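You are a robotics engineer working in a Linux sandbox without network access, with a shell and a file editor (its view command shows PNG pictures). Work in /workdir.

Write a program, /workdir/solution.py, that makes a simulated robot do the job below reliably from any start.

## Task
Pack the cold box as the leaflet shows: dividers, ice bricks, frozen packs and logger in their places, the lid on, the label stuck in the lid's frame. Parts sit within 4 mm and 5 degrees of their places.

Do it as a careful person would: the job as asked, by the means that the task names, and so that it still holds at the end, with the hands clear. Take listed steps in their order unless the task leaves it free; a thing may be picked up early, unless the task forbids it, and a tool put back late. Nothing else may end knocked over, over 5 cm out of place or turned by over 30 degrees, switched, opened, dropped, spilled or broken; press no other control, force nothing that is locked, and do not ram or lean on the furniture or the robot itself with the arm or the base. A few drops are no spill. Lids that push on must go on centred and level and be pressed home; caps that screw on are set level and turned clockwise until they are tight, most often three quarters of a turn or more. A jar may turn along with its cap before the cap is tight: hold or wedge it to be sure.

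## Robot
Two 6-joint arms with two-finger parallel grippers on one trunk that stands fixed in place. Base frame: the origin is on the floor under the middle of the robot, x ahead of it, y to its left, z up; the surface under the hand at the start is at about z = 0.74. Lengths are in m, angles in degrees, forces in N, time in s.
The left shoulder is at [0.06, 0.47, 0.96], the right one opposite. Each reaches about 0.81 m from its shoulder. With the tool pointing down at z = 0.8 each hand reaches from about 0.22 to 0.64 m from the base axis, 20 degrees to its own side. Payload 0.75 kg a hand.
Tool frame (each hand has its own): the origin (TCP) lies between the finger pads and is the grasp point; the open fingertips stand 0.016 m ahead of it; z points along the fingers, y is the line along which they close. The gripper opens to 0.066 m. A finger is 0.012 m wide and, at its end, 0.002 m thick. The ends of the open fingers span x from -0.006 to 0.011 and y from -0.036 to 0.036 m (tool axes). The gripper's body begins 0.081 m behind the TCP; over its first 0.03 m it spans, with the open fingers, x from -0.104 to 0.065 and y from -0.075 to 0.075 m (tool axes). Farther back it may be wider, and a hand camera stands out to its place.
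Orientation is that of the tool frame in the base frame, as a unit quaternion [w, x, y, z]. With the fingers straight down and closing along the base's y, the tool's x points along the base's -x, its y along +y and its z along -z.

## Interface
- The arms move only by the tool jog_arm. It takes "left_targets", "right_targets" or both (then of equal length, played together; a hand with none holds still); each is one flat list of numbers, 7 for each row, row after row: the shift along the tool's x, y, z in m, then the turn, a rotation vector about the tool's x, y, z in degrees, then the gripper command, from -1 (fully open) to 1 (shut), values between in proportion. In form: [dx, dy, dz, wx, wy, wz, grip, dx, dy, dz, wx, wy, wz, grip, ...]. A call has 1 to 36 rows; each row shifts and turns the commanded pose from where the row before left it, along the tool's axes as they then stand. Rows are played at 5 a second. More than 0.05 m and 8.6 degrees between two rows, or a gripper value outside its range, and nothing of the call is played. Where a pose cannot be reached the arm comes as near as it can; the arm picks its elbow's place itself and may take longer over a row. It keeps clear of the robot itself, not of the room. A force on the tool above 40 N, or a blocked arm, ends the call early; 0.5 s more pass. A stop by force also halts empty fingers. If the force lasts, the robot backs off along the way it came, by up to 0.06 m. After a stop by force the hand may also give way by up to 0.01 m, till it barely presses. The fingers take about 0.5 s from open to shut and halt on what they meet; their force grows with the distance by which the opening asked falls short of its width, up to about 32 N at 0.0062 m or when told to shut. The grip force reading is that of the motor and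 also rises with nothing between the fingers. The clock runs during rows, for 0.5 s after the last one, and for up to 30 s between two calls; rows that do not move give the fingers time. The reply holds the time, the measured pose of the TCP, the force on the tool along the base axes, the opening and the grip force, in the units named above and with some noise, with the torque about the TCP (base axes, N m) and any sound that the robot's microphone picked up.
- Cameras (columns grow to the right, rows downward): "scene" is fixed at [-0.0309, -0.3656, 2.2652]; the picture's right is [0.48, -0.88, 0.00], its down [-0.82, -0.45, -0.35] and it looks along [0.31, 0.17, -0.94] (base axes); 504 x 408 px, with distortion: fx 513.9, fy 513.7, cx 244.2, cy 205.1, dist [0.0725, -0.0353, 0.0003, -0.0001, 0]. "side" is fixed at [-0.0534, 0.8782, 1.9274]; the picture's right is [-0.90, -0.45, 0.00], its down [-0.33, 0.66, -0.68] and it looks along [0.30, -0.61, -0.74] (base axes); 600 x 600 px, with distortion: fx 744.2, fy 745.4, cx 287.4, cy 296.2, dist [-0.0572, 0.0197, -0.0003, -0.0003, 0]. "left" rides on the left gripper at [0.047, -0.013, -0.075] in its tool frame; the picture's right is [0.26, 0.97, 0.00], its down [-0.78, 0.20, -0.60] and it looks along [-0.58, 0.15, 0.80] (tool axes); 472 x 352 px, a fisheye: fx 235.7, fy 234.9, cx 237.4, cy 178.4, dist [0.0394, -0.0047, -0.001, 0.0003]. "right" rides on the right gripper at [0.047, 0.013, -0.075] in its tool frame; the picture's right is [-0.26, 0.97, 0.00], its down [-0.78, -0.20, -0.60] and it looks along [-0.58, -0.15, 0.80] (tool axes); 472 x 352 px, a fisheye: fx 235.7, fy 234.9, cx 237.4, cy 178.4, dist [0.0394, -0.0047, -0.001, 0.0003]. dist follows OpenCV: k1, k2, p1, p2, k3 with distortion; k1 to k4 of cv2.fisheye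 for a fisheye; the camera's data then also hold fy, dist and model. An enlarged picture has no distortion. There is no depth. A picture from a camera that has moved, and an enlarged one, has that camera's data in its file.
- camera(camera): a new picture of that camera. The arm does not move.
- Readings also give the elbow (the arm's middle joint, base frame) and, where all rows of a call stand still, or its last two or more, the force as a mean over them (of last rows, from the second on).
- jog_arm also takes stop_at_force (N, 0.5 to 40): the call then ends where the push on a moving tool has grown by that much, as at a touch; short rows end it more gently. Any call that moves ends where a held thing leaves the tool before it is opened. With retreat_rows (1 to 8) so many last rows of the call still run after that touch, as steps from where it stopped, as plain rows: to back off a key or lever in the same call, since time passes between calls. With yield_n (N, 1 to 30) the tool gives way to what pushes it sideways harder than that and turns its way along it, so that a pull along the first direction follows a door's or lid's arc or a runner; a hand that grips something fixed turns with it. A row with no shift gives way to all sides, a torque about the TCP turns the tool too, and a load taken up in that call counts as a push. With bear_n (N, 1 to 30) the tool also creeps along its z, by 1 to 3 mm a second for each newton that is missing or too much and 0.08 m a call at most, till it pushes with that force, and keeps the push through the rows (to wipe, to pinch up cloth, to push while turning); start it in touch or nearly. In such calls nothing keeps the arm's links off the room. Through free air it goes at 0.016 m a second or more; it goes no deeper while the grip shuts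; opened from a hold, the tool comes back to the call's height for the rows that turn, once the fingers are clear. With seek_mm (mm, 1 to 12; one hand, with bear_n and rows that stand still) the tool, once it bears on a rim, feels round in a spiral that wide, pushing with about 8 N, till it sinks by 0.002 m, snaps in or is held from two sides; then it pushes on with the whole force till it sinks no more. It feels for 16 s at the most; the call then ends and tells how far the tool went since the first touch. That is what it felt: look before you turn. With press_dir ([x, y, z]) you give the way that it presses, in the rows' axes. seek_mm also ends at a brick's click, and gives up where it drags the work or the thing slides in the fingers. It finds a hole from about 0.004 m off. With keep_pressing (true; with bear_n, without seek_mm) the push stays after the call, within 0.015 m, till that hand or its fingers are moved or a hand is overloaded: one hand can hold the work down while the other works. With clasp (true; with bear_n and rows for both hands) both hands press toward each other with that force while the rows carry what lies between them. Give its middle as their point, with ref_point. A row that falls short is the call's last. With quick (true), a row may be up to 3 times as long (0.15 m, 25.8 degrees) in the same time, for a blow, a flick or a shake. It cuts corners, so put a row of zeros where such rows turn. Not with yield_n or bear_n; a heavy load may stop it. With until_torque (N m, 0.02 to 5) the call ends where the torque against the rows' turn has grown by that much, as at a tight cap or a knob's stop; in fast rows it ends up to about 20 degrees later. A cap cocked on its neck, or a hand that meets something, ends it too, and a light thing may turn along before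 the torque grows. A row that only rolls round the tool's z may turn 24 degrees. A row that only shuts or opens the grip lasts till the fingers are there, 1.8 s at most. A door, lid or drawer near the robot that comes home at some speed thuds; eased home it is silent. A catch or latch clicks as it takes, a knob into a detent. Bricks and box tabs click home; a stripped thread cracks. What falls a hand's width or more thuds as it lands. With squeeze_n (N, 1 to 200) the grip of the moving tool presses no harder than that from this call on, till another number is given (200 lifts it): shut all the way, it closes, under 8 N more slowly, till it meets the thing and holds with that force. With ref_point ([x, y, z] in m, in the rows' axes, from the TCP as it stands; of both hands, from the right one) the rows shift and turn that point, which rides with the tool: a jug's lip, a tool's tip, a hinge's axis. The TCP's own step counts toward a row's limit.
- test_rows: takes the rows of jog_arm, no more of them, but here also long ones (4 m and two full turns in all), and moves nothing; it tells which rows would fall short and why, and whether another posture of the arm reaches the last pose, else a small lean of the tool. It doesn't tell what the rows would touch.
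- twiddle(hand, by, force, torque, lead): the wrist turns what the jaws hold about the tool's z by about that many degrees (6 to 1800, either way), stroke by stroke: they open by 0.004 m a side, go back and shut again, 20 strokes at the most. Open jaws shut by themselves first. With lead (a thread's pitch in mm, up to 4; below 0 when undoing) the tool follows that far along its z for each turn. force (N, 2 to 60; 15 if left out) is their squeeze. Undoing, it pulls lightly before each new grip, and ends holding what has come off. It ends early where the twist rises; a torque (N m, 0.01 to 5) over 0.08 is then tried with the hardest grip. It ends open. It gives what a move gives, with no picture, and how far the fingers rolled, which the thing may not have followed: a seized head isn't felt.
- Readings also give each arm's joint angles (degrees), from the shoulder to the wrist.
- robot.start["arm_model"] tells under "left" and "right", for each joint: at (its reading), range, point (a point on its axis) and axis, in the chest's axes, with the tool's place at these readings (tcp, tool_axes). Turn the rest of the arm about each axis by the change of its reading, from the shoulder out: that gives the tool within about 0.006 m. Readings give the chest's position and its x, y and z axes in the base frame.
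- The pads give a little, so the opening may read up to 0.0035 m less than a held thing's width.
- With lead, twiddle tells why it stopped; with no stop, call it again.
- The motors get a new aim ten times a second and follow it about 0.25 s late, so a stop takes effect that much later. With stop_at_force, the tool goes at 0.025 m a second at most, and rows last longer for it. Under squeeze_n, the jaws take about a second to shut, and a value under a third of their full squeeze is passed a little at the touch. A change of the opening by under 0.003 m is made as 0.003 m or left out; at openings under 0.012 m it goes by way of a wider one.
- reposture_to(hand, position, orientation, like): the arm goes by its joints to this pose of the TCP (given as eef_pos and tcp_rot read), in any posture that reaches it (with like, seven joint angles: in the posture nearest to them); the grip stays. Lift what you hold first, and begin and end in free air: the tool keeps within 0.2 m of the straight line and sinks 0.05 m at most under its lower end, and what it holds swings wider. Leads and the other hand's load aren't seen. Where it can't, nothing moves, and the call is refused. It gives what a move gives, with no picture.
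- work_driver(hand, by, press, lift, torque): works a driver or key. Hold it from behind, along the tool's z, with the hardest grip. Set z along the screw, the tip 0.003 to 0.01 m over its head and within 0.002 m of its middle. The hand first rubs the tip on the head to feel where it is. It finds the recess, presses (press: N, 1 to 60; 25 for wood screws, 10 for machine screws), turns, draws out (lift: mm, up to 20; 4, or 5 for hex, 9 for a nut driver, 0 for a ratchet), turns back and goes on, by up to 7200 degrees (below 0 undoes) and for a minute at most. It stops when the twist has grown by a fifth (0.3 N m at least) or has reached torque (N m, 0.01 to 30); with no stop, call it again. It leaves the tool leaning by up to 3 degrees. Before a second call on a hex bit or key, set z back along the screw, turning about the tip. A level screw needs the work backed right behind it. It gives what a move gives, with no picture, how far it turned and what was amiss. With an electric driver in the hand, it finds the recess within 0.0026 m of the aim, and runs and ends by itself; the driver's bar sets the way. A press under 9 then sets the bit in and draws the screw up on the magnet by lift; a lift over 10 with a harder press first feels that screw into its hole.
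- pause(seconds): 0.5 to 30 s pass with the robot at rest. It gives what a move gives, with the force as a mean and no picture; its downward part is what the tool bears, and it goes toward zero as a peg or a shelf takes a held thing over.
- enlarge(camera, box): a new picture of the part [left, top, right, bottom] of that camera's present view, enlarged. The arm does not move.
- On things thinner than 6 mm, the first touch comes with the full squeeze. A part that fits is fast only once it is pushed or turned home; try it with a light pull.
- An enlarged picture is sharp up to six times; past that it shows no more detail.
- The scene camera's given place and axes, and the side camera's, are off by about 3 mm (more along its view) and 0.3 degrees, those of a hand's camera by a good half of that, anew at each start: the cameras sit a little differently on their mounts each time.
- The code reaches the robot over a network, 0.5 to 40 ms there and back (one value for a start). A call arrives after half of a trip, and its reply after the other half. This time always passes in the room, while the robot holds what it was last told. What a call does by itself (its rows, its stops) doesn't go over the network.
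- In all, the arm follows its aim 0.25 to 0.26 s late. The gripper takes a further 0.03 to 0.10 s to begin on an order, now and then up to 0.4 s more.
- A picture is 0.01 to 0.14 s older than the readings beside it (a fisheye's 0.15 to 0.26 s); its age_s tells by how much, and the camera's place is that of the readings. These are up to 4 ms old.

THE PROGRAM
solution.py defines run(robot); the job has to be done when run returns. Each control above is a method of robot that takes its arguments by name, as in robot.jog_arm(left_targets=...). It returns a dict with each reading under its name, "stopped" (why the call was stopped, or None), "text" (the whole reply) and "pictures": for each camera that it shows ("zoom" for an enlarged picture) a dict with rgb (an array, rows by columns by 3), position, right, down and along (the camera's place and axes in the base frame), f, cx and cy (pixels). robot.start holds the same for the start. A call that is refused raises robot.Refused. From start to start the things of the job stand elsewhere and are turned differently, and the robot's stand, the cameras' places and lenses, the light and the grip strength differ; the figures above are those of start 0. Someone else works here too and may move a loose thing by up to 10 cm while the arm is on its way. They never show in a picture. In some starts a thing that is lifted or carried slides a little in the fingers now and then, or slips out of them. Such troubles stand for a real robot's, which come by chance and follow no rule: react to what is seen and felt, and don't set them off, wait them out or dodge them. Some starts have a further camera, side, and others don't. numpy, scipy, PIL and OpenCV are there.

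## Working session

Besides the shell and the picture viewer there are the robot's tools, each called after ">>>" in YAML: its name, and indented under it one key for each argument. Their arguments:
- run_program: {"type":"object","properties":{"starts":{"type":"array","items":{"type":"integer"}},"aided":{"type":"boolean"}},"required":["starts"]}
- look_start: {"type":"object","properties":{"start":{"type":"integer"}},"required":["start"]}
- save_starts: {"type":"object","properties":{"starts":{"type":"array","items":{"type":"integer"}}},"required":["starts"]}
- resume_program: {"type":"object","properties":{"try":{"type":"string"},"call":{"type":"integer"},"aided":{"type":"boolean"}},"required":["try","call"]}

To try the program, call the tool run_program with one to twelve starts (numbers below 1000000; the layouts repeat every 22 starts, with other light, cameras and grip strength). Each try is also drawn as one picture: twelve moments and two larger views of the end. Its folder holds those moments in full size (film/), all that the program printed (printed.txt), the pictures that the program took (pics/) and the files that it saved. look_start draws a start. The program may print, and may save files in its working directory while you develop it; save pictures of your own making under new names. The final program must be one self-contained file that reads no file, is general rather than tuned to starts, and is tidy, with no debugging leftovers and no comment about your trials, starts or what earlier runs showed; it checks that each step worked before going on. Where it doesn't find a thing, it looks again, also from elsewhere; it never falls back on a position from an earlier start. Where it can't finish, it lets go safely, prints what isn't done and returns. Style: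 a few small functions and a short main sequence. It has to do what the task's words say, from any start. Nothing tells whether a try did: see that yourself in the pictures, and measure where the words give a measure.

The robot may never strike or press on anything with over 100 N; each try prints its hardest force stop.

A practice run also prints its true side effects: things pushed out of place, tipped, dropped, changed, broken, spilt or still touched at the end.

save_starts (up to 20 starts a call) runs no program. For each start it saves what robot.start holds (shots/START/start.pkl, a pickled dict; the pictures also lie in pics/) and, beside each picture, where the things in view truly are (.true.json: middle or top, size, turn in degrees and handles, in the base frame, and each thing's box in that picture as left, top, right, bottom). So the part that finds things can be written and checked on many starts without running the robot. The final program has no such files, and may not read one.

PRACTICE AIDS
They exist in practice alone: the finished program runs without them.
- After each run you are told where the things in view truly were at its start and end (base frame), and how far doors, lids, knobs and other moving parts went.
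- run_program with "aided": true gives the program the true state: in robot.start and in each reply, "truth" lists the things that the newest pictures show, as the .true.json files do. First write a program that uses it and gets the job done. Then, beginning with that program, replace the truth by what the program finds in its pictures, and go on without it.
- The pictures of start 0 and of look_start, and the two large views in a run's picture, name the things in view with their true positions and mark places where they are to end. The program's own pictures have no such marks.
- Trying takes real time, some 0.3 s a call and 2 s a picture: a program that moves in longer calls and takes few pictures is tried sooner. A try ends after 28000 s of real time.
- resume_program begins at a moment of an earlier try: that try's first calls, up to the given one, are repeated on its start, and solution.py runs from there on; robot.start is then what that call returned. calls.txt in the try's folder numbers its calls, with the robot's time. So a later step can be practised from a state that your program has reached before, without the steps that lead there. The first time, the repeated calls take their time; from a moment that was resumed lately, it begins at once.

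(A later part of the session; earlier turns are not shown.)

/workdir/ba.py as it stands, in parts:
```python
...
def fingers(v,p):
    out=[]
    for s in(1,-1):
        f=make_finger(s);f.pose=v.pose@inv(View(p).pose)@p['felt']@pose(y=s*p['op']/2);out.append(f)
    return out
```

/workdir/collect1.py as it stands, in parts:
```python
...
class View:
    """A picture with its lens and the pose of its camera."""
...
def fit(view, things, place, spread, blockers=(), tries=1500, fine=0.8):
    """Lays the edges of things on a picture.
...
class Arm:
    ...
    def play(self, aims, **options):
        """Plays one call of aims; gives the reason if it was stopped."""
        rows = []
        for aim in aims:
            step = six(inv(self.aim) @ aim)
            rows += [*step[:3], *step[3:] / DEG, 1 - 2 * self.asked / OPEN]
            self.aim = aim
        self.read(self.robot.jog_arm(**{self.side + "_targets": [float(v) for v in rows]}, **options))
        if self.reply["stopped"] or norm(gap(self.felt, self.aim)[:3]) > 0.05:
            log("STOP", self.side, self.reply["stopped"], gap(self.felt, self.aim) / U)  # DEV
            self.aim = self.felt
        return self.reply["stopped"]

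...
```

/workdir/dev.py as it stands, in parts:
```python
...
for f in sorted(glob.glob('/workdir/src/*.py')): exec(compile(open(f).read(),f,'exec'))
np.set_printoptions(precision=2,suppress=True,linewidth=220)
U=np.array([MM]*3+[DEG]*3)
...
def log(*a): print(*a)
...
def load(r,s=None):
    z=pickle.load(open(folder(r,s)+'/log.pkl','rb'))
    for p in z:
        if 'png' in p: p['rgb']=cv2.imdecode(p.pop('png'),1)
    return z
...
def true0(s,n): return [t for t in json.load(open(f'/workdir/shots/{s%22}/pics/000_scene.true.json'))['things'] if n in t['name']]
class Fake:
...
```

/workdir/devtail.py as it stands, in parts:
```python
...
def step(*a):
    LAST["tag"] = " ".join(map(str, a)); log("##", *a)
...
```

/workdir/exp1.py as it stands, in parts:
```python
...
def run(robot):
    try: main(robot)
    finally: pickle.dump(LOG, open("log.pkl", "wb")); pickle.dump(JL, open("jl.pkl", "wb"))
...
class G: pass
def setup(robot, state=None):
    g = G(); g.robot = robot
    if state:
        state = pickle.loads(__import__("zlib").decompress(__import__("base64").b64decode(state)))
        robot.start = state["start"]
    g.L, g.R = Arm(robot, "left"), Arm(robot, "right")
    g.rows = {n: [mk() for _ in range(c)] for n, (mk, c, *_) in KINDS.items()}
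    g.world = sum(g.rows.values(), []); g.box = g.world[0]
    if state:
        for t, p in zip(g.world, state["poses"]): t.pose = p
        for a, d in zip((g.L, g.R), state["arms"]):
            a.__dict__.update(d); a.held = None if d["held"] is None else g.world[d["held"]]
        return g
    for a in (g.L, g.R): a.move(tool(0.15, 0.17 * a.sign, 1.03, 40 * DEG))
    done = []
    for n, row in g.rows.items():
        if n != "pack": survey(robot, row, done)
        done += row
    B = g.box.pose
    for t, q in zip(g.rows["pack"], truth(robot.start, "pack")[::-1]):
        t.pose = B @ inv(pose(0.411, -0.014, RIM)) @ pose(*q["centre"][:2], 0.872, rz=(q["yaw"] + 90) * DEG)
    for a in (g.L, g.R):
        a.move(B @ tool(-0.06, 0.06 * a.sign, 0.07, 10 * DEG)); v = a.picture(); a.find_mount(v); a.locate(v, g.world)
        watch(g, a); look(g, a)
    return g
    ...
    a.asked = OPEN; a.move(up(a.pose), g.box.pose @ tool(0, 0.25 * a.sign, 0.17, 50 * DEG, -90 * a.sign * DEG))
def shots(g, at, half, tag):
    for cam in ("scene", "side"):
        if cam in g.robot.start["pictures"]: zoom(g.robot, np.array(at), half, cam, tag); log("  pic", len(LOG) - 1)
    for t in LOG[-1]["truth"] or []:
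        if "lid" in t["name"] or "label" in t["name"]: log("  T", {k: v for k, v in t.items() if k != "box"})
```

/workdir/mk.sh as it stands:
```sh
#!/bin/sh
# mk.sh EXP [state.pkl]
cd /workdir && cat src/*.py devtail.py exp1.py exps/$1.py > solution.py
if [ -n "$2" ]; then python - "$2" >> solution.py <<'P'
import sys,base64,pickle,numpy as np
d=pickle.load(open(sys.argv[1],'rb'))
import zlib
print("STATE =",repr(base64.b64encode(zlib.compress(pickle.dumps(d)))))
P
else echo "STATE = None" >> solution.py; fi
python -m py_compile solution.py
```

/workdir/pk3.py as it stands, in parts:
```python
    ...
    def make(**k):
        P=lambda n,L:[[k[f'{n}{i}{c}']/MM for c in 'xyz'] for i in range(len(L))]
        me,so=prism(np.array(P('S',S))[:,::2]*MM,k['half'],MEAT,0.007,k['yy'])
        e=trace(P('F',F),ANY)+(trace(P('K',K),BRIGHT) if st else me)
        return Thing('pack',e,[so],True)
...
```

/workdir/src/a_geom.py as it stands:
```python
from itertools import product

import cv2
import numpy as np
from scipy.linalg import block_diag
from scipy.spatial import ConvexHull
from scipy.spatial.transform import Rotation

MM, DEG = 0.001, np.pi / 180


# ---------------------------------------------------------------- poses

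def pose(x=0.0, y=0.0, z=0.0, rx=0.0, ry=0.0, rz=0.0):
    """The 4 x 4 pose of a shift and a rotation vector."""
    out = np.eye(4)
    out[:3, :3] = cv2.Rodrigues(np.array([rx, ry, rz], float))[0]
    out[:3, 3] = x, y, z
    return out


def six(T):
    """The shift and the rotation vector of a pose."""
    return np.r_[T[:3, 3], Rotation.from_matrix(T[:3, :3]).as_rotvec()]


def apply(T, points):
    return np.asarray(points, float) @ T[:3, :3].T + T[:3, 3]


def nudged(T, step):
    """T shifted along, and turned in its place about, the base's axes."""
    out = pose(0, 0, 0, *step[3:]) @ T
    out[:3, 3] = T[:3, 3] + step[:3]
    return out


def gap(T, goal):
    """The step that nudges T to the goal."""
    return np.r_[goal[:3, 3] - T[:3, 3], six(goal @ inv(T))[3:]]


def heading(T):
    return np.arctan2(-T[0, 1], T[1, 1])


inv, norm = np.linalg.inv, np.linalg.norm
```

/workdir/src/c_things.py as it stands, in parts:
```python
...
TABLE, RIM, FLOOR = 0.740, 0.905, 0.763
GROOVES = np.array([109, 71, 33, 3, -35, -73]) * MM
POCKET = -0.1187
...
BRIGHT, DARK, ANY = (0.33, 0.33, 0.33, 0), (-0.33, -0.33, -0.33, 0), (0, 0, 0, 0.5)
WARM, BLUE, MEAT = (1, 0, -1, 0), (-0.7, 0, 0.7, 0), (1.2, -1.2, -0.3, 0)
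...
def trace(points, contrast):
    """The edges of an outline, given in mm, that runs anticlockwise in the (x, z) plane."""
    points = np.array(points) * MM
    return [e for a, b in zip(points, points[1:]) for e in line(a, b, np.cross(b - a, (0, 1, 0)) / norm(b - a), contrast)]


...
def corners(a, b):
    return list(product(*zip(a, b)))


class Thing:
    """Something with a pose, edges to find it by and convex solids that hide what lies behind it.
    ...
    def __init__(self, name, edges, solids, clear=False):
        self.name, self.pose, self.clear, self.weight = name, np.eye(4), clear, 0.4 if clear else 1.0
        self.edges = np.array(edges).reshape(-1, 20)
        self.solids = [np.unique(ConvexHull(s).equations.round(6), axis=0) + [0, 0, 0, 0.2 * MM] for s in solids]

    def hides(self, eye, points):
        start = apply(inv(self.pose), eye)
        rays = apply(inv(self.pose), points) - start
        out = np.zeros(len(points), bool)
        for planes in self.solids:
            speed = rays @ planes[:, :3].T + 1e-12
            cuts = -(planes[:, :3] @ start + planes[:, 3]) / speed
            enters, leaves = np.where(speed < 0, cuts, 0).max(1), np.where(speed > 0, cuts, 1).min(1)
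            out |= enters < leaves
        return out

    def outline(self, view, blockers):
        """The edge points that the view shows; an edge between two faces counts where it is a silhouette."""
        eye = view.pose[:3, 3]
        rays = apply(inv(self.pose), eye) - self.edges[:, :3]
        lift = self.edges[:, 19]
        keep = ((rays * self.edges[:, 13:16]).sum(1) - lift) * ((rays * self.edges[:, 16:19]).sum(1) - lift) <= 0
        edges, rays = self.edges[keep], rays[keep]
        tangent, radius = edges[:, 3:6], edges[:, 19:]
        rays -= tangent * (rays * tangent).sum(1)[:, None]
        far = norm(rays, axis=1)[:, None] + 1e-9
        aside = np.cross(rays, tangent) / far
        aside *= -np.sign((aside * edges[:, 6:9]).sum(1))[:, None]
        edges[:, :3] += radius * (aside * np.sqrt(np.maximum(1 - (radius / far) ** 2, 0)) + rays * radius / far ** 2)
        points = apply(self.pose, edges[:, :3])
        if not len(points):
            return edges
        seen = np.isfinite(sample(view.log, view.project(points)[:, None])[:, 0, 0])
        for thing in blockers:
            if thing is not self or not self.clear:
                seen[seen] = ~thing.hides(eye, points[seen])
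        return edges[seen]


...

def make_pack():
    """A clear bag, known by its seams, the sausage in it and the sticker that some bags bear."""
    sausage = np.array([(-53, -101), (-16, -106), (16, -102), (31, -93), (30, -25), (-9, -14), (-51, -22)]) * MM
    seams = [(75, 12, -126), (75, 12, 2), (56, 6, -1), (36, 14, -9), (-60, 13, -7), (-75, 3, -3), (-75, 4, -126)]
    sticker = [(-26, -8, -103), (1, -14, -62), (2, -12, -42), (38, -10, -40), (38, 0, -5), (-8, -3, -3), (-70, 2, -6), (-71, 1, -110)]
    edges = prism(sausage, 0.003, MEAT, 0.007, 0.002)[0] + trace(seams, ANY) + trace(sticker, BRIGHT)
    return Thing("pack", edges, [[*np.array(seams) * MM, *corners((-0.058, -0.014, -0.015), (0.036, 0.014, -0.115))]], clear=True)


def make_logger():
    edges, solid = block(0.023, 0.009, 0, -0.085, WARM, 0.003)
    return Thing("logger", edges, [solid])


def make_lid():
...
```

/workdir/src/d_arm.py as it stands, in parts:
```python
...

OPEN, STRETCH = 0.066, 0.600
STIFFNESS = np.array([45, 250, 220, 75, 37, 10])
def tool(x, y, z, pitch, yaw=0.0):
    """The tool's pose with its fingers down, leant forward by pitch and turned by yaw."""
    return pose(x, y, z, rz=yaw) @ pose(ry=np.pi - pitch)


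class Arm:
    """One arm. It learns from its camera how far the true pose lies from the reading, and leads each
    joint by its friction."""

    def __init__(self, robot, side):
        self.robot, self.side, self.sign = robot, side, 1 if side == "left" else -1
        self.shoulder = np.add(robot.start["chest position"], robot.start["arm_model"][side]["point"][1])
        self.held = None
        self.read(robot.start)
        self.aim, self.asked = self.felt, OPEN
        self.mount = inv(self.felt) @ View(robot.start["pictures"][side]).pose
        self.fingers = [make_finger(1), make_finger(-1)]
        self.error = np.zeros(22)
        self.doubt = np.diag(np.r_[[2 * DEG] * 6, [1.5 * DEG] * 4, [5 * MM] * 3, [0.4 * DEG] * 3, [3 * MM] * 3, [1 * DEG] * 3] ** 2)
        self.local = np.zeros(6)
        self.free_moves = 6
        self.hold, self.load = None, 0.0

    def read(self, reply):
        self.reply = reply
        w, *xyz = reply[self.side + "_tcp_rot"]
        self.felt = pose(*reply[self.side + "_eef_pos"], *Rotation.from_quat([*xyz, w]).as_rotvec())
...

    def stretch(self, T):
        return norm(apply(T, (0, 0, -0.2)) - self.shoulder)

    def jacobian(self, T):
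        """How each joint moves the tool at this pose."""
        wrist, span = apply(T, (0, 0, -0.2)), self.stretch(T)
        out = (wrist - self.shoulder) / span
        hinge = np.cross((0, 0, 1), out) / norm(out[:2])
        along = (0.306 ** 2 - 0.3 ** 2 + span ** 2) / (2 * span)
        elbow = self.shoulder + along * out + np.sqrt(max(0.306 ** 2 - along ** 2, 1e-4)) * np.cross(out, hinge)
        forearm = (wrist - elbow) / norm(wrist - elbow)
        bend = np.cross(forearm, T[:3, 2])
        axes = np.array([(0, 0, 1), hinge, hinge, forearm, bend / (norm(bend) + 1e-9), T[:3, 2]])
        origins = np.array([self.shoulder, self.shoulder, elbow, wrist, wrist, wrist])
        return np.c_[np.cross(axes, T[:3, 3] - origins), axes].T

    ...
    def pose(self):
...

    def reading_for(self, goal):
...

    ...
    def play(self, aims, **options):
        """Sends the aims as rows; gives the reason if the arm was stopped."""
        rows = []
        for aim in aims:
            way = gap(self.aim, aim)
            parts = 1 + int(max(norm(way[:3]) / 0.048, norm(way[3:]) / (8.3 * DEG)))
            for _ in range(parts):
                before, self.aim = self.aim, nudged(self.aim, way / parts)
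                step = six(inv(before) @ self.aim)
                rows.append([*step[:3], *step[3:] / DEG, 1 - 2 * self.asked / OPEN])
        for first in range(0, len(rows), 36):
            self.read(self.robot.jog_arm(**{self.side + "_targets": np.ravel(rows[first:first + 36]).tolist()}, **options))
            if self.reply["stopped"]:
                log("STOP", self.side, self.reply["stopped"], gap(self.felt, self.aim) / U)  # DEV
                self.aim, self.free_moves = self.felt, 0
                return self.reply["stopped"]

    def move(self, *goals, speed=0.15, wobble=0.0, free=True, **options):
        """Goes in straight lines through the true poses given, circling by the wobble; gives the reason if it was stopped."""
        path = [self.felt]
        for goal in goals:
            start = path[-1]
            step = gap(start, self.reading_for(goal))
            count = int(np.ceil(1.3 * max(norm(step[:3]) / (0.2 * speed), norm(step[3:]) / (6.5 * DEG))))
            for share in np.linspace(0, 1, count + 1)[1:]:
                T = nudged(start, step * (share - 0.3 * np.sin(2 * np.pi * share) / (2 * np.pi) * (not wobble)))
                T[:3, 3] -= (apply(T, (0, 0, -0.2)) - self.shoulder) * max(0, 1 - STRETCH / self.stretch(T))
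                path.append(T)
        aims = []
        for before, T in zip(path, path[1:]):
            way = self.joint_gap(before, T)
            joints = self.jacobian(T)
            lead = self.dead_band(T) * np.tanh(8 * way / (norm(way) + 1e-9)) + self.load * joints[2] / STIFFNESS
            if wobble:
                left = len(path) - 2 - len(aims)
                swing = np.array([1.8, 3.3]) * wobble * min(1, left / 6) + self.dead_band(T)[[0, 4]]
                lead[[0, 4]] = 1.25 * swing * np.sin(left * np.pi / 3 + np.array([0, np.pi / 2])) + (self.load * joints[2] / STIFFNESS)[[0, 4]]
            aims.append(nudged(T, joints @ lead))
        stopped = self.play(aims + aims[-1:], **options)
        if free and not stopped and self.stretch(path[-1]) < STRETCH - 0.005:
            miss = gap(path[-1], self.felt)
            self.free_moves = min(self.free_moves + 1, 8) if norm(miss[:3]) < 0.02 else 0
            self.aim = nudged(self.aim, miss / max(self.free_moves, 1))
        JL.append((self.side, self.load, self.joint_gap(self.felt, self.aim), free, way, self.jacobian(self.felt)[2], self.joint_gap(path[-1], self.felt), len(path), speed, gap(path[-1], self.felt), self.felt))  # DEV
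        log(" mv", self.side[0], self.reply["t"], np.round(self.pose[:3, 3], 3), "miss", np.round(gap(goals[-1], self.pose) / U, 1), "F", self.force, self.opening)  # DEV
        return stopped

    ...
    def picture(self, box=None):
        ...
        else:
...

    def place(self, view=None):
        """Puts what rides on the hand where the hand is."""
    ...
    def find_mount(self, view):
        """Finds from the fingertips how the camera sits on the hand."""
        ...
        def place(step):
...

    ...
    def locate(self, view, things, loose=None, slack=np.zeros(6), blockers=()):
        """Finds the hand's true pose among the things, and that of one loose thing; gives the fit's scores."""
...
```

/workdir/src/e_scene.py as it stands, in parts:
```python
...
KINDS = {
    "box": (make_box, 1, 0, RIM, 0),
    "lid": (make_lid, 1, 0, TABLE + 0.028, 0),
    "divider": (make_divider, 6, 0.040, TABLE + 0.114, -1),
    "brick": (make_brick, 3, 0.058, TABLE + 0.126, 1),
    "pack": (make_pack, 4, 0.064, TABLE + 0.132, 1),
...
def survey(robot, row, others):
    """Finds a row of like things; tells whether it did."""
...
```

View /workdir/v/a.png

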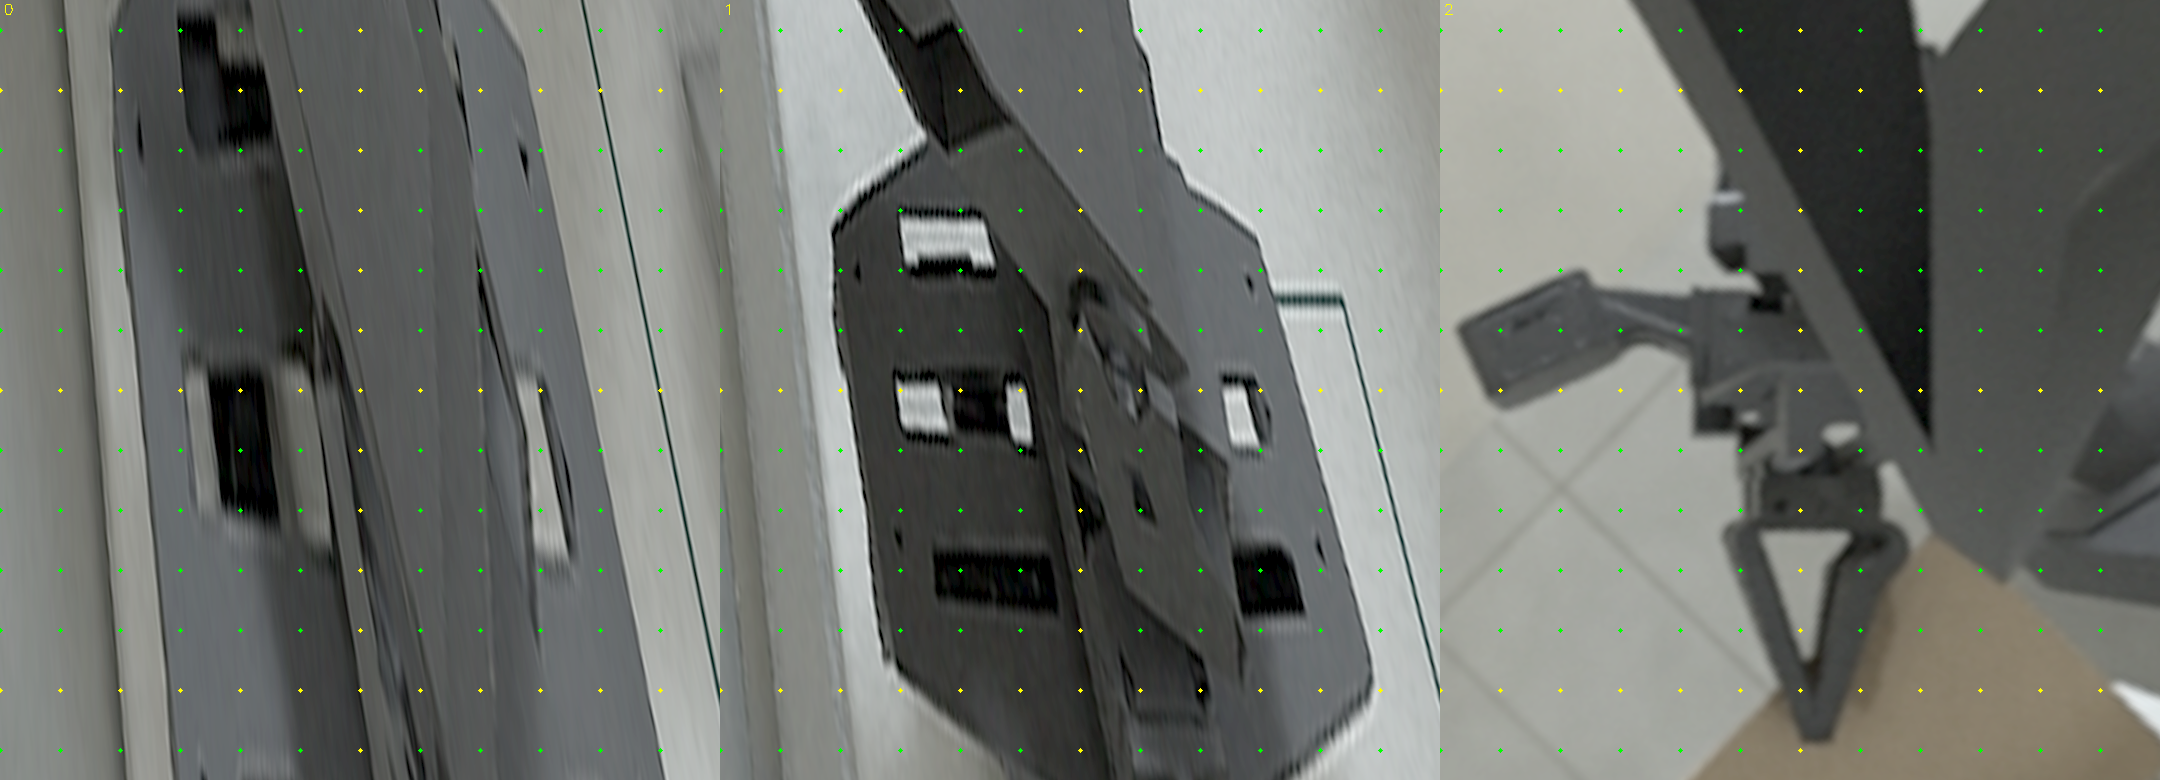

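```bash
cd /workdir && cat > t6.py <<'E'
from ba import *
S=[(-54,0,-36),(-60, -1, -47), (-51, -2, -58), (-57, -2, -75), (-53, 0, -89), (-60, -2, -100), (-47, -1, -110), (-15, 1, -114), (21, 0, -109), (38, 1, -97), (38, 2, -51), (30, 1, -40), (38, 0, -26), (30, 4, -16), (-12, 5, -8), (-47, 5, -14), (-61, 3, -25),(-54,0,-36)]
F=[(75, 12, -126), (75, 12, 2), (56, 6, -1), (36, 14, -9), (-60, 13, -7), (-75, 3, -3), (-75, 4, -126)]
K=[(-26, -8, -103), (1, -14, -62), (2, -12, -42), (38, -10, -40), (38, 0, -5), (-8, -3, -3), (-70, 2, -6), (-71, 1, -110)]
D=[]
for r,s in ((11,0),(11,9),(13,3),(13,9)):
    z=load(r,s)
    for tag in ('pack -0.016','pack 0.056'):
        ps=[p for p in z if p['tag']==tag]
        if not ps: continue
        p=ps[2];T=max([t for n,t in p['things'] if n=='pack'],key=lambda t:t[2,3]);v=View(p);v.pose=p['pose'];D.append((v,T,fingers(v,p),'-' not in tag))
for M in ((1.2,-1.2,-.3,0),(0.6,-0.8,-.2,0),(.3,-.6,-.2,0)):
  for comb in (0,1):
   for seam in (0,1):
    rng=np.random.default_rng(1);res=[]
    for v,T,fg,st in D:
        e=(trace(F,ANY) if seam else [])+(trace(K,BRIGHT) if st or comb else [])+(trace(S,M) if comb or not st else trace(S[9:11],M))
        t=Thing('pack',e,[]);out=[]
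        for k in range(8):
            T0=T@pose(*(rng.normal(size=6)*[5,0,5,0,5,0]*U))
            def pl(u): t.pose=T0@pose(*u)
            sc=fit(v,[t],pl,np.array([5,.3,5,.1,5,.1])*U,fg)[2];out.append(np.r_[(six(inv(T)@t.pose)/U)[[0,2,4]],sc[0][0]])
        out=np.array(out);res.append(np.r_[np.median(out,0),abs(out-np.median(out,0))[:,:3].max()])
    res=np.array(res);print(M,comb,seam,'max dev',res[:,4].round(1),'score',res[:,3],'x',res[:,0].round(1),'ry',res[:,2].round(1))
E
python t6.py
```

```text
(1.2, -1.2, -0.3, 0) 0 0 max dev [ 1.2  0.5 14.7  0.2  0.7  0.7] score [0.87 0.75 0.82 0.85 0.8  0.81] x [ 0.9  1.5  2.1  1.  -2.9 -1. ] ry [ 0.3  0.4  0.3  0.3 -0.2  1.8]
(1.2, -1.2, -0.3, 0) 0 1 max dev [9.  0.3 7.1 0.2 0.9 0.3] score [0.53 0.56 0.61 0.62 0.58 0.57] x [ 1.2  0.5  2.2  0.2 -3.4  0.6] ry [-0.  -0.5 -0.4 -0.4 -1.6  1.5]
(1.2, -1.2, -0.3, 0) 1 0 max dev [ 1.2  0.5 14.7  0.2  0.9  0.8] score [0.51 0.56 0.56 0.63 0.53 0.58] x [ 0.5  1.7  0.7  1.2 -3.9 -1.9] ry [-0.   0.6 -0.5  0.6 -0.5  1.7]
(1.2, -1.2, -0.3, 0) 1 1 max dev [4.  0.4 6.  0.1 0.8 2.5] score [0.41 0.49 0.49 0.55 0.46 0.46] x [ 1.2  0.6  1.8  0.3 -3.4 -0.3] ry [-0.1 -0.2 -0.5 -0.1 -1.7  1.5]
(0.6, -0.8, -0.2, 0) 0 0 max dev [0.9 0.5 1.2 0.2 0.8 0.8] score [0.87 0.75 0.84 0.85 0.78 0.77] x [ 1.   1.5  2.1  1.  -3.  -1.2] ry [ 0.3  0.4  0.3  0.3 -0.3  1.7]
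(0.6, -0.8, -0.2, 0) 0 1 max dev [8.6 0.3 7.1 0.2 0.9 1.3] score [0.54 0.55 0.61 0.62 0.57 0.55] x [ 1.2  0.5  2.1  0.2 -3.5  0.5] ry [-0.2 -0.5 -0.5 -0.4 -1.8  1.4]
(0.6, -0.8, -0.2, 0) 1 0 max dev [0.9 0.5 2.5 0.2 1.  0.7] score [0.51 0.58 0.57 0.64 0.53 0.58] x [ 0.7  1.8  0.7  1.2 -4.1 -2.1] ry [ 0.1  0.7 -0.4  0.6 -0.6  1.6]
(0.6, -0.8, -0.2, 0) 1 1 max dev [3.5 0.5 6.1 0.2 1.1 6.3] score [0.42 0.51 0.49 0.56 0.46 0.44] x [ 1.2  0.6  1.7  0.2 -3.6 -0.3] ry [-0.2 -0.  -0.6 -0.2 -1.9  1.2]
(0.3, -0.6, -0.2, 0) 0 0 max dev [0.8 0.5 1.3 0.2 0.9 0.9] score [0.85 0.76 0.82 0.85 0.74 0.74] x [ 1.   1.5  2.1  1.  -3.1 -1.3] ry [ 0.2  0.4  0.3  0.3 -0.5  1.4]
(0.3, -0.6, -0.2, 0) 0 1 max dev [8.5 0.3 7.6 0.2 0.6 2.4] score [0.55 0.56 0.59 0.62 0.57 0.57] x [ 1.3  0.5  2.1  0.2 -3.6  0.5] ry [-0.3 -0.5 -0.6 -0.4 -1.9  1.3]
(0.3, -0.6, -0.2, 0) 1 0 max dev [0.8 0.5 1.8 0.2 1.1 0.8] score [0.5  0.61 0.55 0.64 0.54 0.56] x [ 0.8  1.8  0.7  1.1 -4.3 -2. ] ry [ 0.1  0.7 -0.4  0.5 -0.7  1.6]
(0.3, -0.6, -0.2, 0) 1 1 max dev [3.5 0.4 6.7 0.2 0.7 6.3] score [0.43 0.53 0.48 0.56 0.46 0.42] x [ 1.3  0.6  1.6  0.2 -3.7 -0.1] ry [-0.3 -0.1 -0.7 -0.2 -1.9  1.2]
```

```bash
cd /workdir && python - <<'E'
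s=open('src/c_things.py').read()
s=s.replace("(1.2, -1.2, -0.3, 0)","(0.6, -0.8, -0.2, 0)")
a=s.index("def make_pack");b=s.index("def make_logger")
s=s[:a]+'''def make_pack():
    """A clear bag, known by its seams, the sausage in it and the sticker that some bags bear."""
    seams = [(75, 12, -126), (75, 12, 2), (56, 6, -1), (36, 14, -9), (-60, 13, -7), (-75, 3, -3), (-75, 4, -126)]
    sausage = [(-54, 0, -36), (-60, -1, -47), (-51, -2, -58), (-57, -2, -75), (-53, 0, -89), (-60, -2, -100),
               (-47, -1, -110), (-15, 1, -114), (21, 0, -109), (38, 1, -97), (38, 2, -51), (30, 1, -40),
               (38, 0, -26), (30, 4, -16), (-12, 5, -8), (-47, 5, -14), (-61, 3, -25), (-54, 0, -36)]
    sticker = [(-26, -8, -103), (1, -14, -62), (2, -12, -42), (38, -10, -40), (38, 0, -5), (-8, -3, -3),
               (-70, 2, -6), (-71, 1, -110)]
    edges = trace(seams, ANY) + trace(sausage, MEAT) + trace(sticker, BRIGHT)
    solid = [*np.array(seams) * MM, *corners((-0.058, -0.014, -0.015), (0.036, 0.014, -0.115))]
    return Thing("pack", edges, [solid], clear=True)


'''+s[b:]
s=s.replace('''        edges, rays = self.edges[keep], rays[keep]
''','''        if self.clear and norm(rays[0]) < 0.6:
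            keep &= self.edges[:, 12] == 0
        edges, rays = self.edges[keep], rays[keep]
''').replace("0.4 if clear else 1.0","0.6 if clear else 1.0")
s=s.replace('''    def hides(self''','''    def distance(self, points):
        """Roughly how near the points come to the thing."""
        local = apply(inv(self.pose), points)
        return min([(local @ planes[:, :3].T + planes[:, 3]).max(1).min() for planes in self.solids], default=1)

    def hides(self''')
open('src/c_things.py','w').write(s)

s=open('src/d_arm.py').read()
s=s.replace("        self.free_moves = 6\n","")
s=s.replace("self.aim, self.free_moves = self.felt, 0","self.aim = self.felt")
s=s.replace('''            self.free_moves = min(self.free_moves + 1, 8) if norm(miss[:3]) < 0.02 else 0
            self.aim = nudged(self.aim, miss / max(self.free_moves, 1))
''','''            self.aim = nudged(self.aim, miss * min(0.2 + norm(miss[:3]) / 0.02, 1))
''').replace(" and self.stretch(path[-1]) < STRETCH - 0.005","")
s=s.replace('''                T[:3, 3] -= (apply(T, (0, 0, -0.2)) - self.shoulder) * max(0, 1 - STRETCH / self.stretch(T))
''','''                arm = apply(T, (0, 0, -0.2)) - self.shoulder
                T[:2, 3] -= arm[:2] * max(0, 1 - np.sqrt(STRETCH ** 2 - arm[2] ** 2) / norm(arm[:2]))
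''').replace("OPEN, STRETCH = 0.066, 0.600","OPEN, STRETCH = 0.066, 0.603")
s=s.replace('''class Arm:''','''def tips(x, y, z, pitch, yaw=0.0, roll=0.0):
    """The like for the fingertips' place."""
    return tool(x, y, z, pitch, yaw) @ pose(rz=roll) @ pose(x=-0.0036, z=-0.016)


class Arm:''')
s=s.replace('''    def jacobian(self''','''    def hull(self, opening):
        """Points on the outside of the hand and its cameras, in the tool's frame."""
        half, side = opening / 2 / MM, -13 * self.sign
        runs = [[(x, side + y, z) for x, z in ((38, -82), (56, -68), (68, -86), (50, -99))] for y in (-12, 0, 12)]
        for s in (-1, 1):
            runs += [[(x, s * (half + y), z) for x, y, z in run] for run in (
                [(27, 30, -75), (27, 32, -50), (17, 21, -28), (8.5, 2, 16), (31, 4, -45)],
                [(-15, 30, -75), (-22, 32, -50), (-1, 2, 16)])]
            runs += [[(25, 0, -83), (20, s * 60, -81), (-15, s * 60, -81), (-15, s * 60, -100), (-105, s * 22, -100)],
                     [(20, s * 60, -100), (27, s * 25, -120), (27, s * 25, -210)]]
        ends = [(a, b) for run in runs for a, b in zip(np.multiply(run, MM), np.multiply(run[1:], MM))]
        return np.concatenate([np.linspace(a, b, 2 + int(norm(b - a) / 0.005)) for a, b in ends])

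    def jacobian(self''')
open('src/d_arm.py','w').write(s)
E
cat > src/f_job.py <<'E'


# ---------------------------------------------------------------- the work

# For each part: its height, its thickness where it is gripped, its weight, how far below its top the
# fingertips take it, its sideways play in its place and the levels below the rim where its foot may catch.
Part = namedtuple("Part", "height thickness weight bite play lips")
PARTS = {
    "divider": Part(0.110, 0.004, 0.2, 0.018, 0.0003, [0]),
    "brick": Part(0.122, 0.022, 3.7, 0.021, 0.0035, [0, -0.032]),
    "pack": Part(0.128, 0.026, 2.0, 0.026, 0.003, [0, -0.032]),
    "logger": Part(0.085, 0.018, 0.5, 0.015, 0.002, [-0.060]),
    "lid": Part(0.028, 0.022, 0.5, -0.006, 0.0003, [0]),
}
ON_TABLE, IN_GRIP, ACROSS_GRIP = np.array([(2, 2, 1, 0.7, 0.3, 1), (5, 0.3, 5, 0.1, 5, 0.1), (1, 0.7, 1, 0.5, 0.7, 0.7)]) * np.repeat([MM, DEG], 3)


class Unfinished(Exception):
    pass


class Bench:
    """The two arms and what they know of the things."""

    def __init__(self, robot):
        self.robot = robot
        self.left, self.right = Arm(robot, "left"), Arm(robot, "right")
        self.waiting = {name: [make() for _ in range(count)] for name, (make, count, *_) in KINDS.items()}
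        self.things = sum(self.waiting.values(), [])
        self.box = self.waiting["box"][0]

    def other(self, arm):
        return self.left if arm is self.right else self.right

    def look(self, arm, loose=None, slack=np.zeros(6), view=None):
        """Finds the hand and a loose thing in the hand's picture; gives the share of that thing's edges found."""
        scores = arm.locate(view or arm.picture(), self.things, loose, slack)
        holder = self.other(arm)
        if loose and loose is holder.held:
            holder.hold = inv(holder.pose) @ loose.pose
        if loose: tru(loose, self.box)  # DEV
        return scores[loose or self.box][0]

    def room(self, points, without):
        return min(points[:, 2].min() - TABLE, *(t.distance(points) for t in self.things if t is not without))


def raised(T, height):
    return pose(z=max(height - T[2, 3], 0)) @ T


def park(arm):
    """Takes the arm out of the scene camera's way."""
    arm.move(raised(arm.pose, 1.0), tool(0.15, 0.17 * arm.sign, 1.03, 40 * DEG))


def watch(bench, arm):
    """Sets the idle hand beside the box, from where it sees a held part face on."""
    post = bench.box.pose @ tool(0, 0.27 * arm.sign, 0.17, 50 * DEG, -90 * arm.sign * DEG)
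    if norm(gap(arm.pose, post)) > 0.1:
        arm.asked = OPEN
        arm.move(raised(arm.pose, 1.04), post)
        bench.look(arm)


def calibrate(bench, arm):
    arm.move(bench.box.pose @ tool(-0.06, 0.06 * arm.sign, 0.07, 10 * DEG))
    view = arm.picture()
    arm.find_mount(view)
    bench.look(arm, view=view)
    watch(bench, arm)


def lowered(slot, part, level, lean=0.0):
    """The pose of a part that has its foot at that level in the slot and leans sideways."""
    pivot = max(level, (level + part.lips[-1]) / 2)
    return slot @ pose(z=pivot, rx=lean) @ pose(z=level - pivot + part.height)


def lowest_level(bench, arm, thing, slot, grip):
    """How deep the hand can take the thing before it would touch the box or what is in it."""
    part = PARTS[thing.name]
    hull, level = apply(grip, arm.hull(part.thickness + 0.005)), FLOOR - RIM
    while level < 0 and bench.room(apply(lowered(slot, part, level), hull), thing) < 0.002:
        level += 0.003
    return level


def choose_grip(bench, arm, name, slot):
    """The waiting part and the grip on it that best suit the arm's reach and the room at both ends of the way."""
    part, things, options = PARTS[name], bench.waiting[name], []
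    hull = arm.hull(part.thickness + 0.022)
    for pitch, shift in product(np.arange(0, 66, 5) * DEG, np.linspace(0, -0.7, 8) * things[0].edges[:, 0].max()):
        grip = tips(shift, 0, -part.bite, pitch)
        last = lowest_level(bench, arm, things[0], slot, grip)
        leans = {level: -arm.sign * part.play / (0.02 + max(part.lips[-1] - level, 0)) for level in (0, -0.04, -0.08, last)}
        far = max(arm.stretch(arm.reading_for(lowered(slot, part, *pair) @ grip)) for pair in leans.items())
        cost = last - shift * (0.3 + 0.2 * part.weight) + 0.02 * abs(pitch - 25 * DEG) + np.interp(far, (0.57, 0.598, 0.7), (0, 0.02, 1))
        for thing in things:
            hand = thing.pose @ grip
            reach = np.interp(arm.stretch(arm.reading_for(hand)), (0.1, 0.24, 0.58, 0.596, 0.7), (0.2, 0, 0, 0.02, 2))
            room = min(bench.room(apply(hand @ pose(z=back), hull), thing) for back in (0, -0.03))
            options.append((cost + reach + 8 * max(0.006 - room, 0), len(options), thing, grip, (pitch / DEG, shift, last, far, arm.stretch(hand), room)))
    log("  plan", round(min(options)[0], 3), bench.things.index(min(options)[2]), np.array(min(options)[4]))  # DEV
    return min(options)[2:4]


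def pick(bench, arm, thing, grip):
    """Takes the thing up if it is where it is thought to be; tells whether the hand holds it."""
    part, arm.asked = PARTS[thing.name], OPEN
    before = pose(z=0.02) @ thing.pose @ grip @ pose(z=-0.05)
    arm.move(raised(arm.pose, 1.0), raised(before, 1.0), before)
    if bench.look(arm, thing, ON_TABLE) < (0.1 if thing.clear else 0.5):
        return False
    arm.asked = part.thickness + 0.022
    arm.move(thing.pose @ grip @ pose(z=-0.035), speed=0.06)
    arm.move(thing.pose @ grip, speed=0.05, free=False)
    arm.grip(0)
    if abs(arm.opening - part.thickness) > 0.002 + 0.2 * part.thickness:
        arm.grip(part.thickness + 0.022)
        return False
    arm.held, arm.load = thing, part.weight
    arm.hold = inv(grip) @ pose(*six(grip @ inv(arm.pose) @ thing.pose) * [1, 0, 1, 0, 1, 0])
    log("  in hand", six(grip @ arm.hold) / U)  # DEV
    arm.move(pose(z=0.07) @ arm.pose, speed=0.08, free=False)
    return arm.opening > part.thickness / 2


def lower(bench, arm, slot, level, **options):
    """Takes the held part's foot to that level, leaning it if the arm's reach needs that; gives how far it stays short."""
    part = PARTS[arm.held.name]
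    for lean in np.arange(0, 12, 0.25) * DEG:
        goal = lowered(slot, part, level, -arm.sign * lean) @ inv(arm.hold)
        if arm.stretch(arm.reading_for(goal)) < STRETCH - 0.002:
            break
    arm.move(raised(arm.pose, goal[2, 3]), goal, **options)
    arm.place()
    log("   lower", level, "lean", lean / DEG, "foot", np.round(six(inv(slot) @ arm.held.pose @ pose(z=-part.height)) / U, 1))  # DEV
    return arm.pose[2, 3] - goal[2, 3]


def insert(bench, arm, slot):
    """Works the held part into its slot as deep as the hand can follow; tells whether it went in."""
    thing, part, watcher = arm.held, PARTS[arm.held.name], bench.other(arm)
    lower(bench, arm, slot, 0.025)
    lower(bench, arm, slot, 0.012, speed=0.05)
    view = watcher.picture()
    bench.look(watcher, thing, IN_GRIP, view)
    bench.look(arm, thing, ACROSS_GRIP)
    bench.look(watcher, thing, IN_GRIP / 2, view)
    level, last = 0.012, lowest_level(bench, arm, thing, slot, inv(arm.hold))
    for lip in part.lips:
        lower(bench, arm, slot, lip + 0.003, speed=0.04, free=level > 0)
        level = lip - 0.018
        if lower(bench, arm, slot, level, speed=0.004 if lip == part.lips[-1] else 0.008, wobble=0.0035, free=False) > 0.006:
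            return False
    bench.look(watcher, thing, IN_GRIP / 2)
    for level in np.linspace(level, last, 2 + int((level - last) / 0.03))[1:]:
        if lower(bench, arm, slot, level, speed=0.015, wobble=0.002, free=False) > 0.012:
            return False
    return True


def stow(bench, arm, name, y):
    """Puts one part of that kind into the slot that lies y from the box's middle."""
    step(name, y)  # DEV
    part, slot = PARTS[name], bench.box.pose @ pose(y=y)
    watch(bench, bench.other(arm))
    thing, grip = choose_grip(bench, arm, name, slot)
    if not pick(bench, arm, thing, grip):
        raise Unfinished(name + " not picked")
    for dx, dy in (-1, 1), (-2.5, 2.5), (0, -1), (-3, 0), (1, 2):
        if insert(bench, arm, slot @ pose(dx * MM, dy * arm.sign * MM)):
            break
        log("RETRY")  # DEV
    else:
        raise Unfinished(name + " does not go in")
    log("  in hand", six(grip @ arm.hold) / U)  # DEV
    arm.grip(part.thickness + 0.006)
    arm.held, arm.load = None, 0
    thing.pose = lowered(slot, part, FLOOR - RIM)
    bench.waiting[name].remove(thing)
    arm.move(raised(arm.pose, 0.97))
    bench.look(arm, thing, np.array([2, 1, 6, 1, 1, 1]) * U)
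E
sed -i '1i from collections import namedtuple' src/a_geom.py
python - <<'E'
s=open('/workdir/exp1.py').read()
s=s[:s.index("class G")]+'''def setup(robot, state=None):
    if state:
        state = pickle.loads(__import__("zlib").decompress(__import__("base64").b64decode(state)))
        robot.start = state["start"]
    g = Bench(robot)
    if state:
        for t, p in zip(g.things, state["poses"]): t.pose = p
        g.waiting = {n: [g.things[i] for i in l] for n, l in state["waiting"].items()}
        for a, d in zip((g.left, g.right), state["arms"]):
            a.__dict__.update(d); a.held = None if d["held"] is None else g.things[d["held"]]
        return g
    for a in (g.left, g.right): park(a)
    done = []
    for n, row in g.waiting.items():
        survey(robot, row, done); done += row
    for a in (g.left, g.right): calibrate(g, a)
    return g
def save(g, name):
    st = dict(g.robot.start); st["pictures"] = {k: dict(p, rgb=np.zeros_like(p["rgb"])) for k, p in st["pictures"].items()}
    arms = [dict({k: v for k, v in a.__dict__.items() if k not in ("robot", "fingers")}, held=g.things.index(a.held) if a.held else None) for a in (g.left, g.right)]
    d = dict(start=st, poses=[t.pose for t in g.things], arms=arms, waiting={n: [g.things.index(t) for t in l] for n, l in g.waiting.items()})
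    open(name + ".pkl", "wb").write(__import__("zlib").compress(pickle.dumps(d))); log("SAVE", name, max(g.left.reply["t"], g.right.reply["t"]))
'''+s[s.index("def shots"):]
open('/workdir/exp1.py','w').write(s)
s=open('/workdir/mk.sh').read()
s=s.replace("d=pickle.load(open(sys.argv[1],'rb'))\n","").replace("zlib.compress(pickle.dumps(d))","open(sys.argv[1],'rb').read()")
open('/workdir/mk.sh','w').write(s)
E
cat > t7.py <<'E'
from dev import *
def tru(*a): pass
def bench_of(s):
    b=Bench(Fake(s));b.box.pose=pose(0.411,-0.014,RIM)
    for n,row in b.waiting.items():
        for t,q in zip(row,sorted(true0(s,n if n!='box' else 'xx'),key=lambda q:q['centre'][1])): t.pose=pose(*q['centre'][:2],KINDS[n][3],rz=(q['yaw']+90-3.5*(n=='pack'))*DEG)
    return b
if __name__=='__main__':
  for s in map(int,sys.argv[1:]):
    b=bench_of(s);t0=time.time();print('start',s)
    for n,a,ys in (('divider',b.right,GROOVES),('brick',b.left,(-.088,.018,.124)),('pack',b.left,(-.054,-.016,.052,.09)),('logger',b.right,[POCKET])):
        for y in ys:
            print(n,y,end='');slot=b.box.pose@pose(y=y);t,g=choose_grip(b,a,n,slot);t.pose=lowered(slot,PARTS[n],FLOOR-RIM);b.waiting[n].remove(t)
    print(time.time()-t0)
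E
sed -i 's/precision=2/precision=3/' dev.py; python t7.py 0 3 15
```

```text
start 0
divider 0.109  plan 0.05 7 [55.    -0.05  -0.091  0.599  0.18   0.007]
divider 0.07100000000000001  plan -0.049 6 [40.    -0.008 -0.124  0.599  0.212  0.006]
divider 0.033  plan -0.121 5 [25.    -0.008 -0.142  0.596  0.244  0.009]
divider 0.003  plan -0.138 2 [25.     0.    -0.142  0.575  0.246  0.009]
divider -0.035  plan -0.142 3 [25.     0.    -0.142  0.546  0.242  0.009]
divider -0.073  plan -0.142 4 [25.     0.    -0.142  0.517  0.244  0.094]
brick -0.088  plan -0.057 9 [45.    -0.028 -0.118  0.599  0.405  0.007]
brick 0.018  plan -0.127 8 [25.     0.    -0.127  0.548  0.516  0.013]
brick 0.124  plan -0.097 10 [25.     0.    -0.097  0.47   0.458  0.023]
pack -0.054  plan -0.113 11 [50.    -0.007 -0.127  0.569  0.326  0.008]
pack -0.016  plan -0.125 12 [30.     0.    -0.127  0.568  0.303  0.014]
pack 0.052  plan -0.13 13 [25.     0.    -0.13   0.526  0.266  0.015]
pack 0.09  plan -0.128 14 [20.     0.    -0.13   0.511  0.243  0.104]
logger -0.1187  plan -0.076 15 [25.     0.    -0.076  0.459  0.487  0.049]
35.57975459098816
start 3
divider 0.109  plan -0.045 6 [65.    -0.05  -0.088  0.587  0.252  0.007]
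divider 0.07100000000000001  plan -0.103 7 [45.    -0.008 -0.127  0.59   0.31   0.009]
divider 0.033  plan -0.128 5 [35.    -0.017 -0.139  0.572  0.253  0.007]
divider 0.003  plan -0.138 4 [25.     0.    -0.142  0.575  0.259  0.009]
divider -0.035  plan -0.14 3 [20.     0.    -0.142  0.557  0.251  0.009]
divider -0.073  plan -0.139 2 [15.     0.    -0.142  0.542  0.252  0.095]
brick -0.088  plan -0.06 10 [50.    -0.014 -0.118  0.597  0.464  0.004]
brick 0.018  plan -0.127 9 [25.     0.    -0.127  0.548  0.567  0.012]
brick 0.124  plan -0.087 8 [45.     0.    -0.094  0.423  0.579  0.035]
pack -0.054  plan -0.113 11 [50.    -0.007 -0.127  0.569  0.245  0.008]
pack -0.016  plan -0.125 12 [30.     0.    -0.127  0.568  0.287  0.013]
pack 0.052  plan -0.13 13 [25.     0.    -0.13   0.526  0.296  0.015]
pack 0.09  plan -0.13 14 [25.     0.    -0.13   0.499  0.301  0.104]
logger -0.1187  plan -0.013 15 [ 0.     0.    -0.079  0.523  0.532 -0.001]
35.66390633583069
start 15
divider 0.109  plan -0.02 7 [65.    -0.05  -0.088  0.587  0.222  0.008]
divider 0.07100000000000001  plan -0.073 6 [40.    -0.008 -0.124  0.599  0.229  0.006]
divider 0.033  plan -0.121 5 [25.    -0.008 -0.142  0.596  0.243  0.009]
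divider 0.003  plan -0.129 4 [20.     0.    -0.142  0.586  0.246  0.01 ]
divider -0.035  plan -0.139 2 [15.     0.    -0.142  0.569  0.245  0.01 ]
divider -0.073  plan -0.139 3 [15.     0.    -0.142  0.542  0.251  0.095]
brick -0.088  plan -0.059 10 [50.    -0.014 -0.118  0.597  0.45   0.004]
brick 0.018  plan -0.127 8 [25.     0.    -0.127  0.548  0.548  0.011]
brick 0.124  plan -0.097 9 [25.     0.    -0.097  0.47   0.543  0.027]
pack -0.054  plan -0.113 11 [50.    -0.007 -0.127  0.569  0.338  0.008]
pack -0.016  plan -0.125 12 [30.     0.    -0.127  0.568  0.329  0.013]
pack 0.052  plan -0.13 13 [25.     0.    -0.13   0.527  0.302  0.015]
pack 0.09  plan -0.13 14 [25.     0.    -0.13   0.499  0.27   0.104]
logger -0.1187  plan -0.076 15 [25.     0.    -0.076  0.459  0.432  0.006]
34.25045919418335
```

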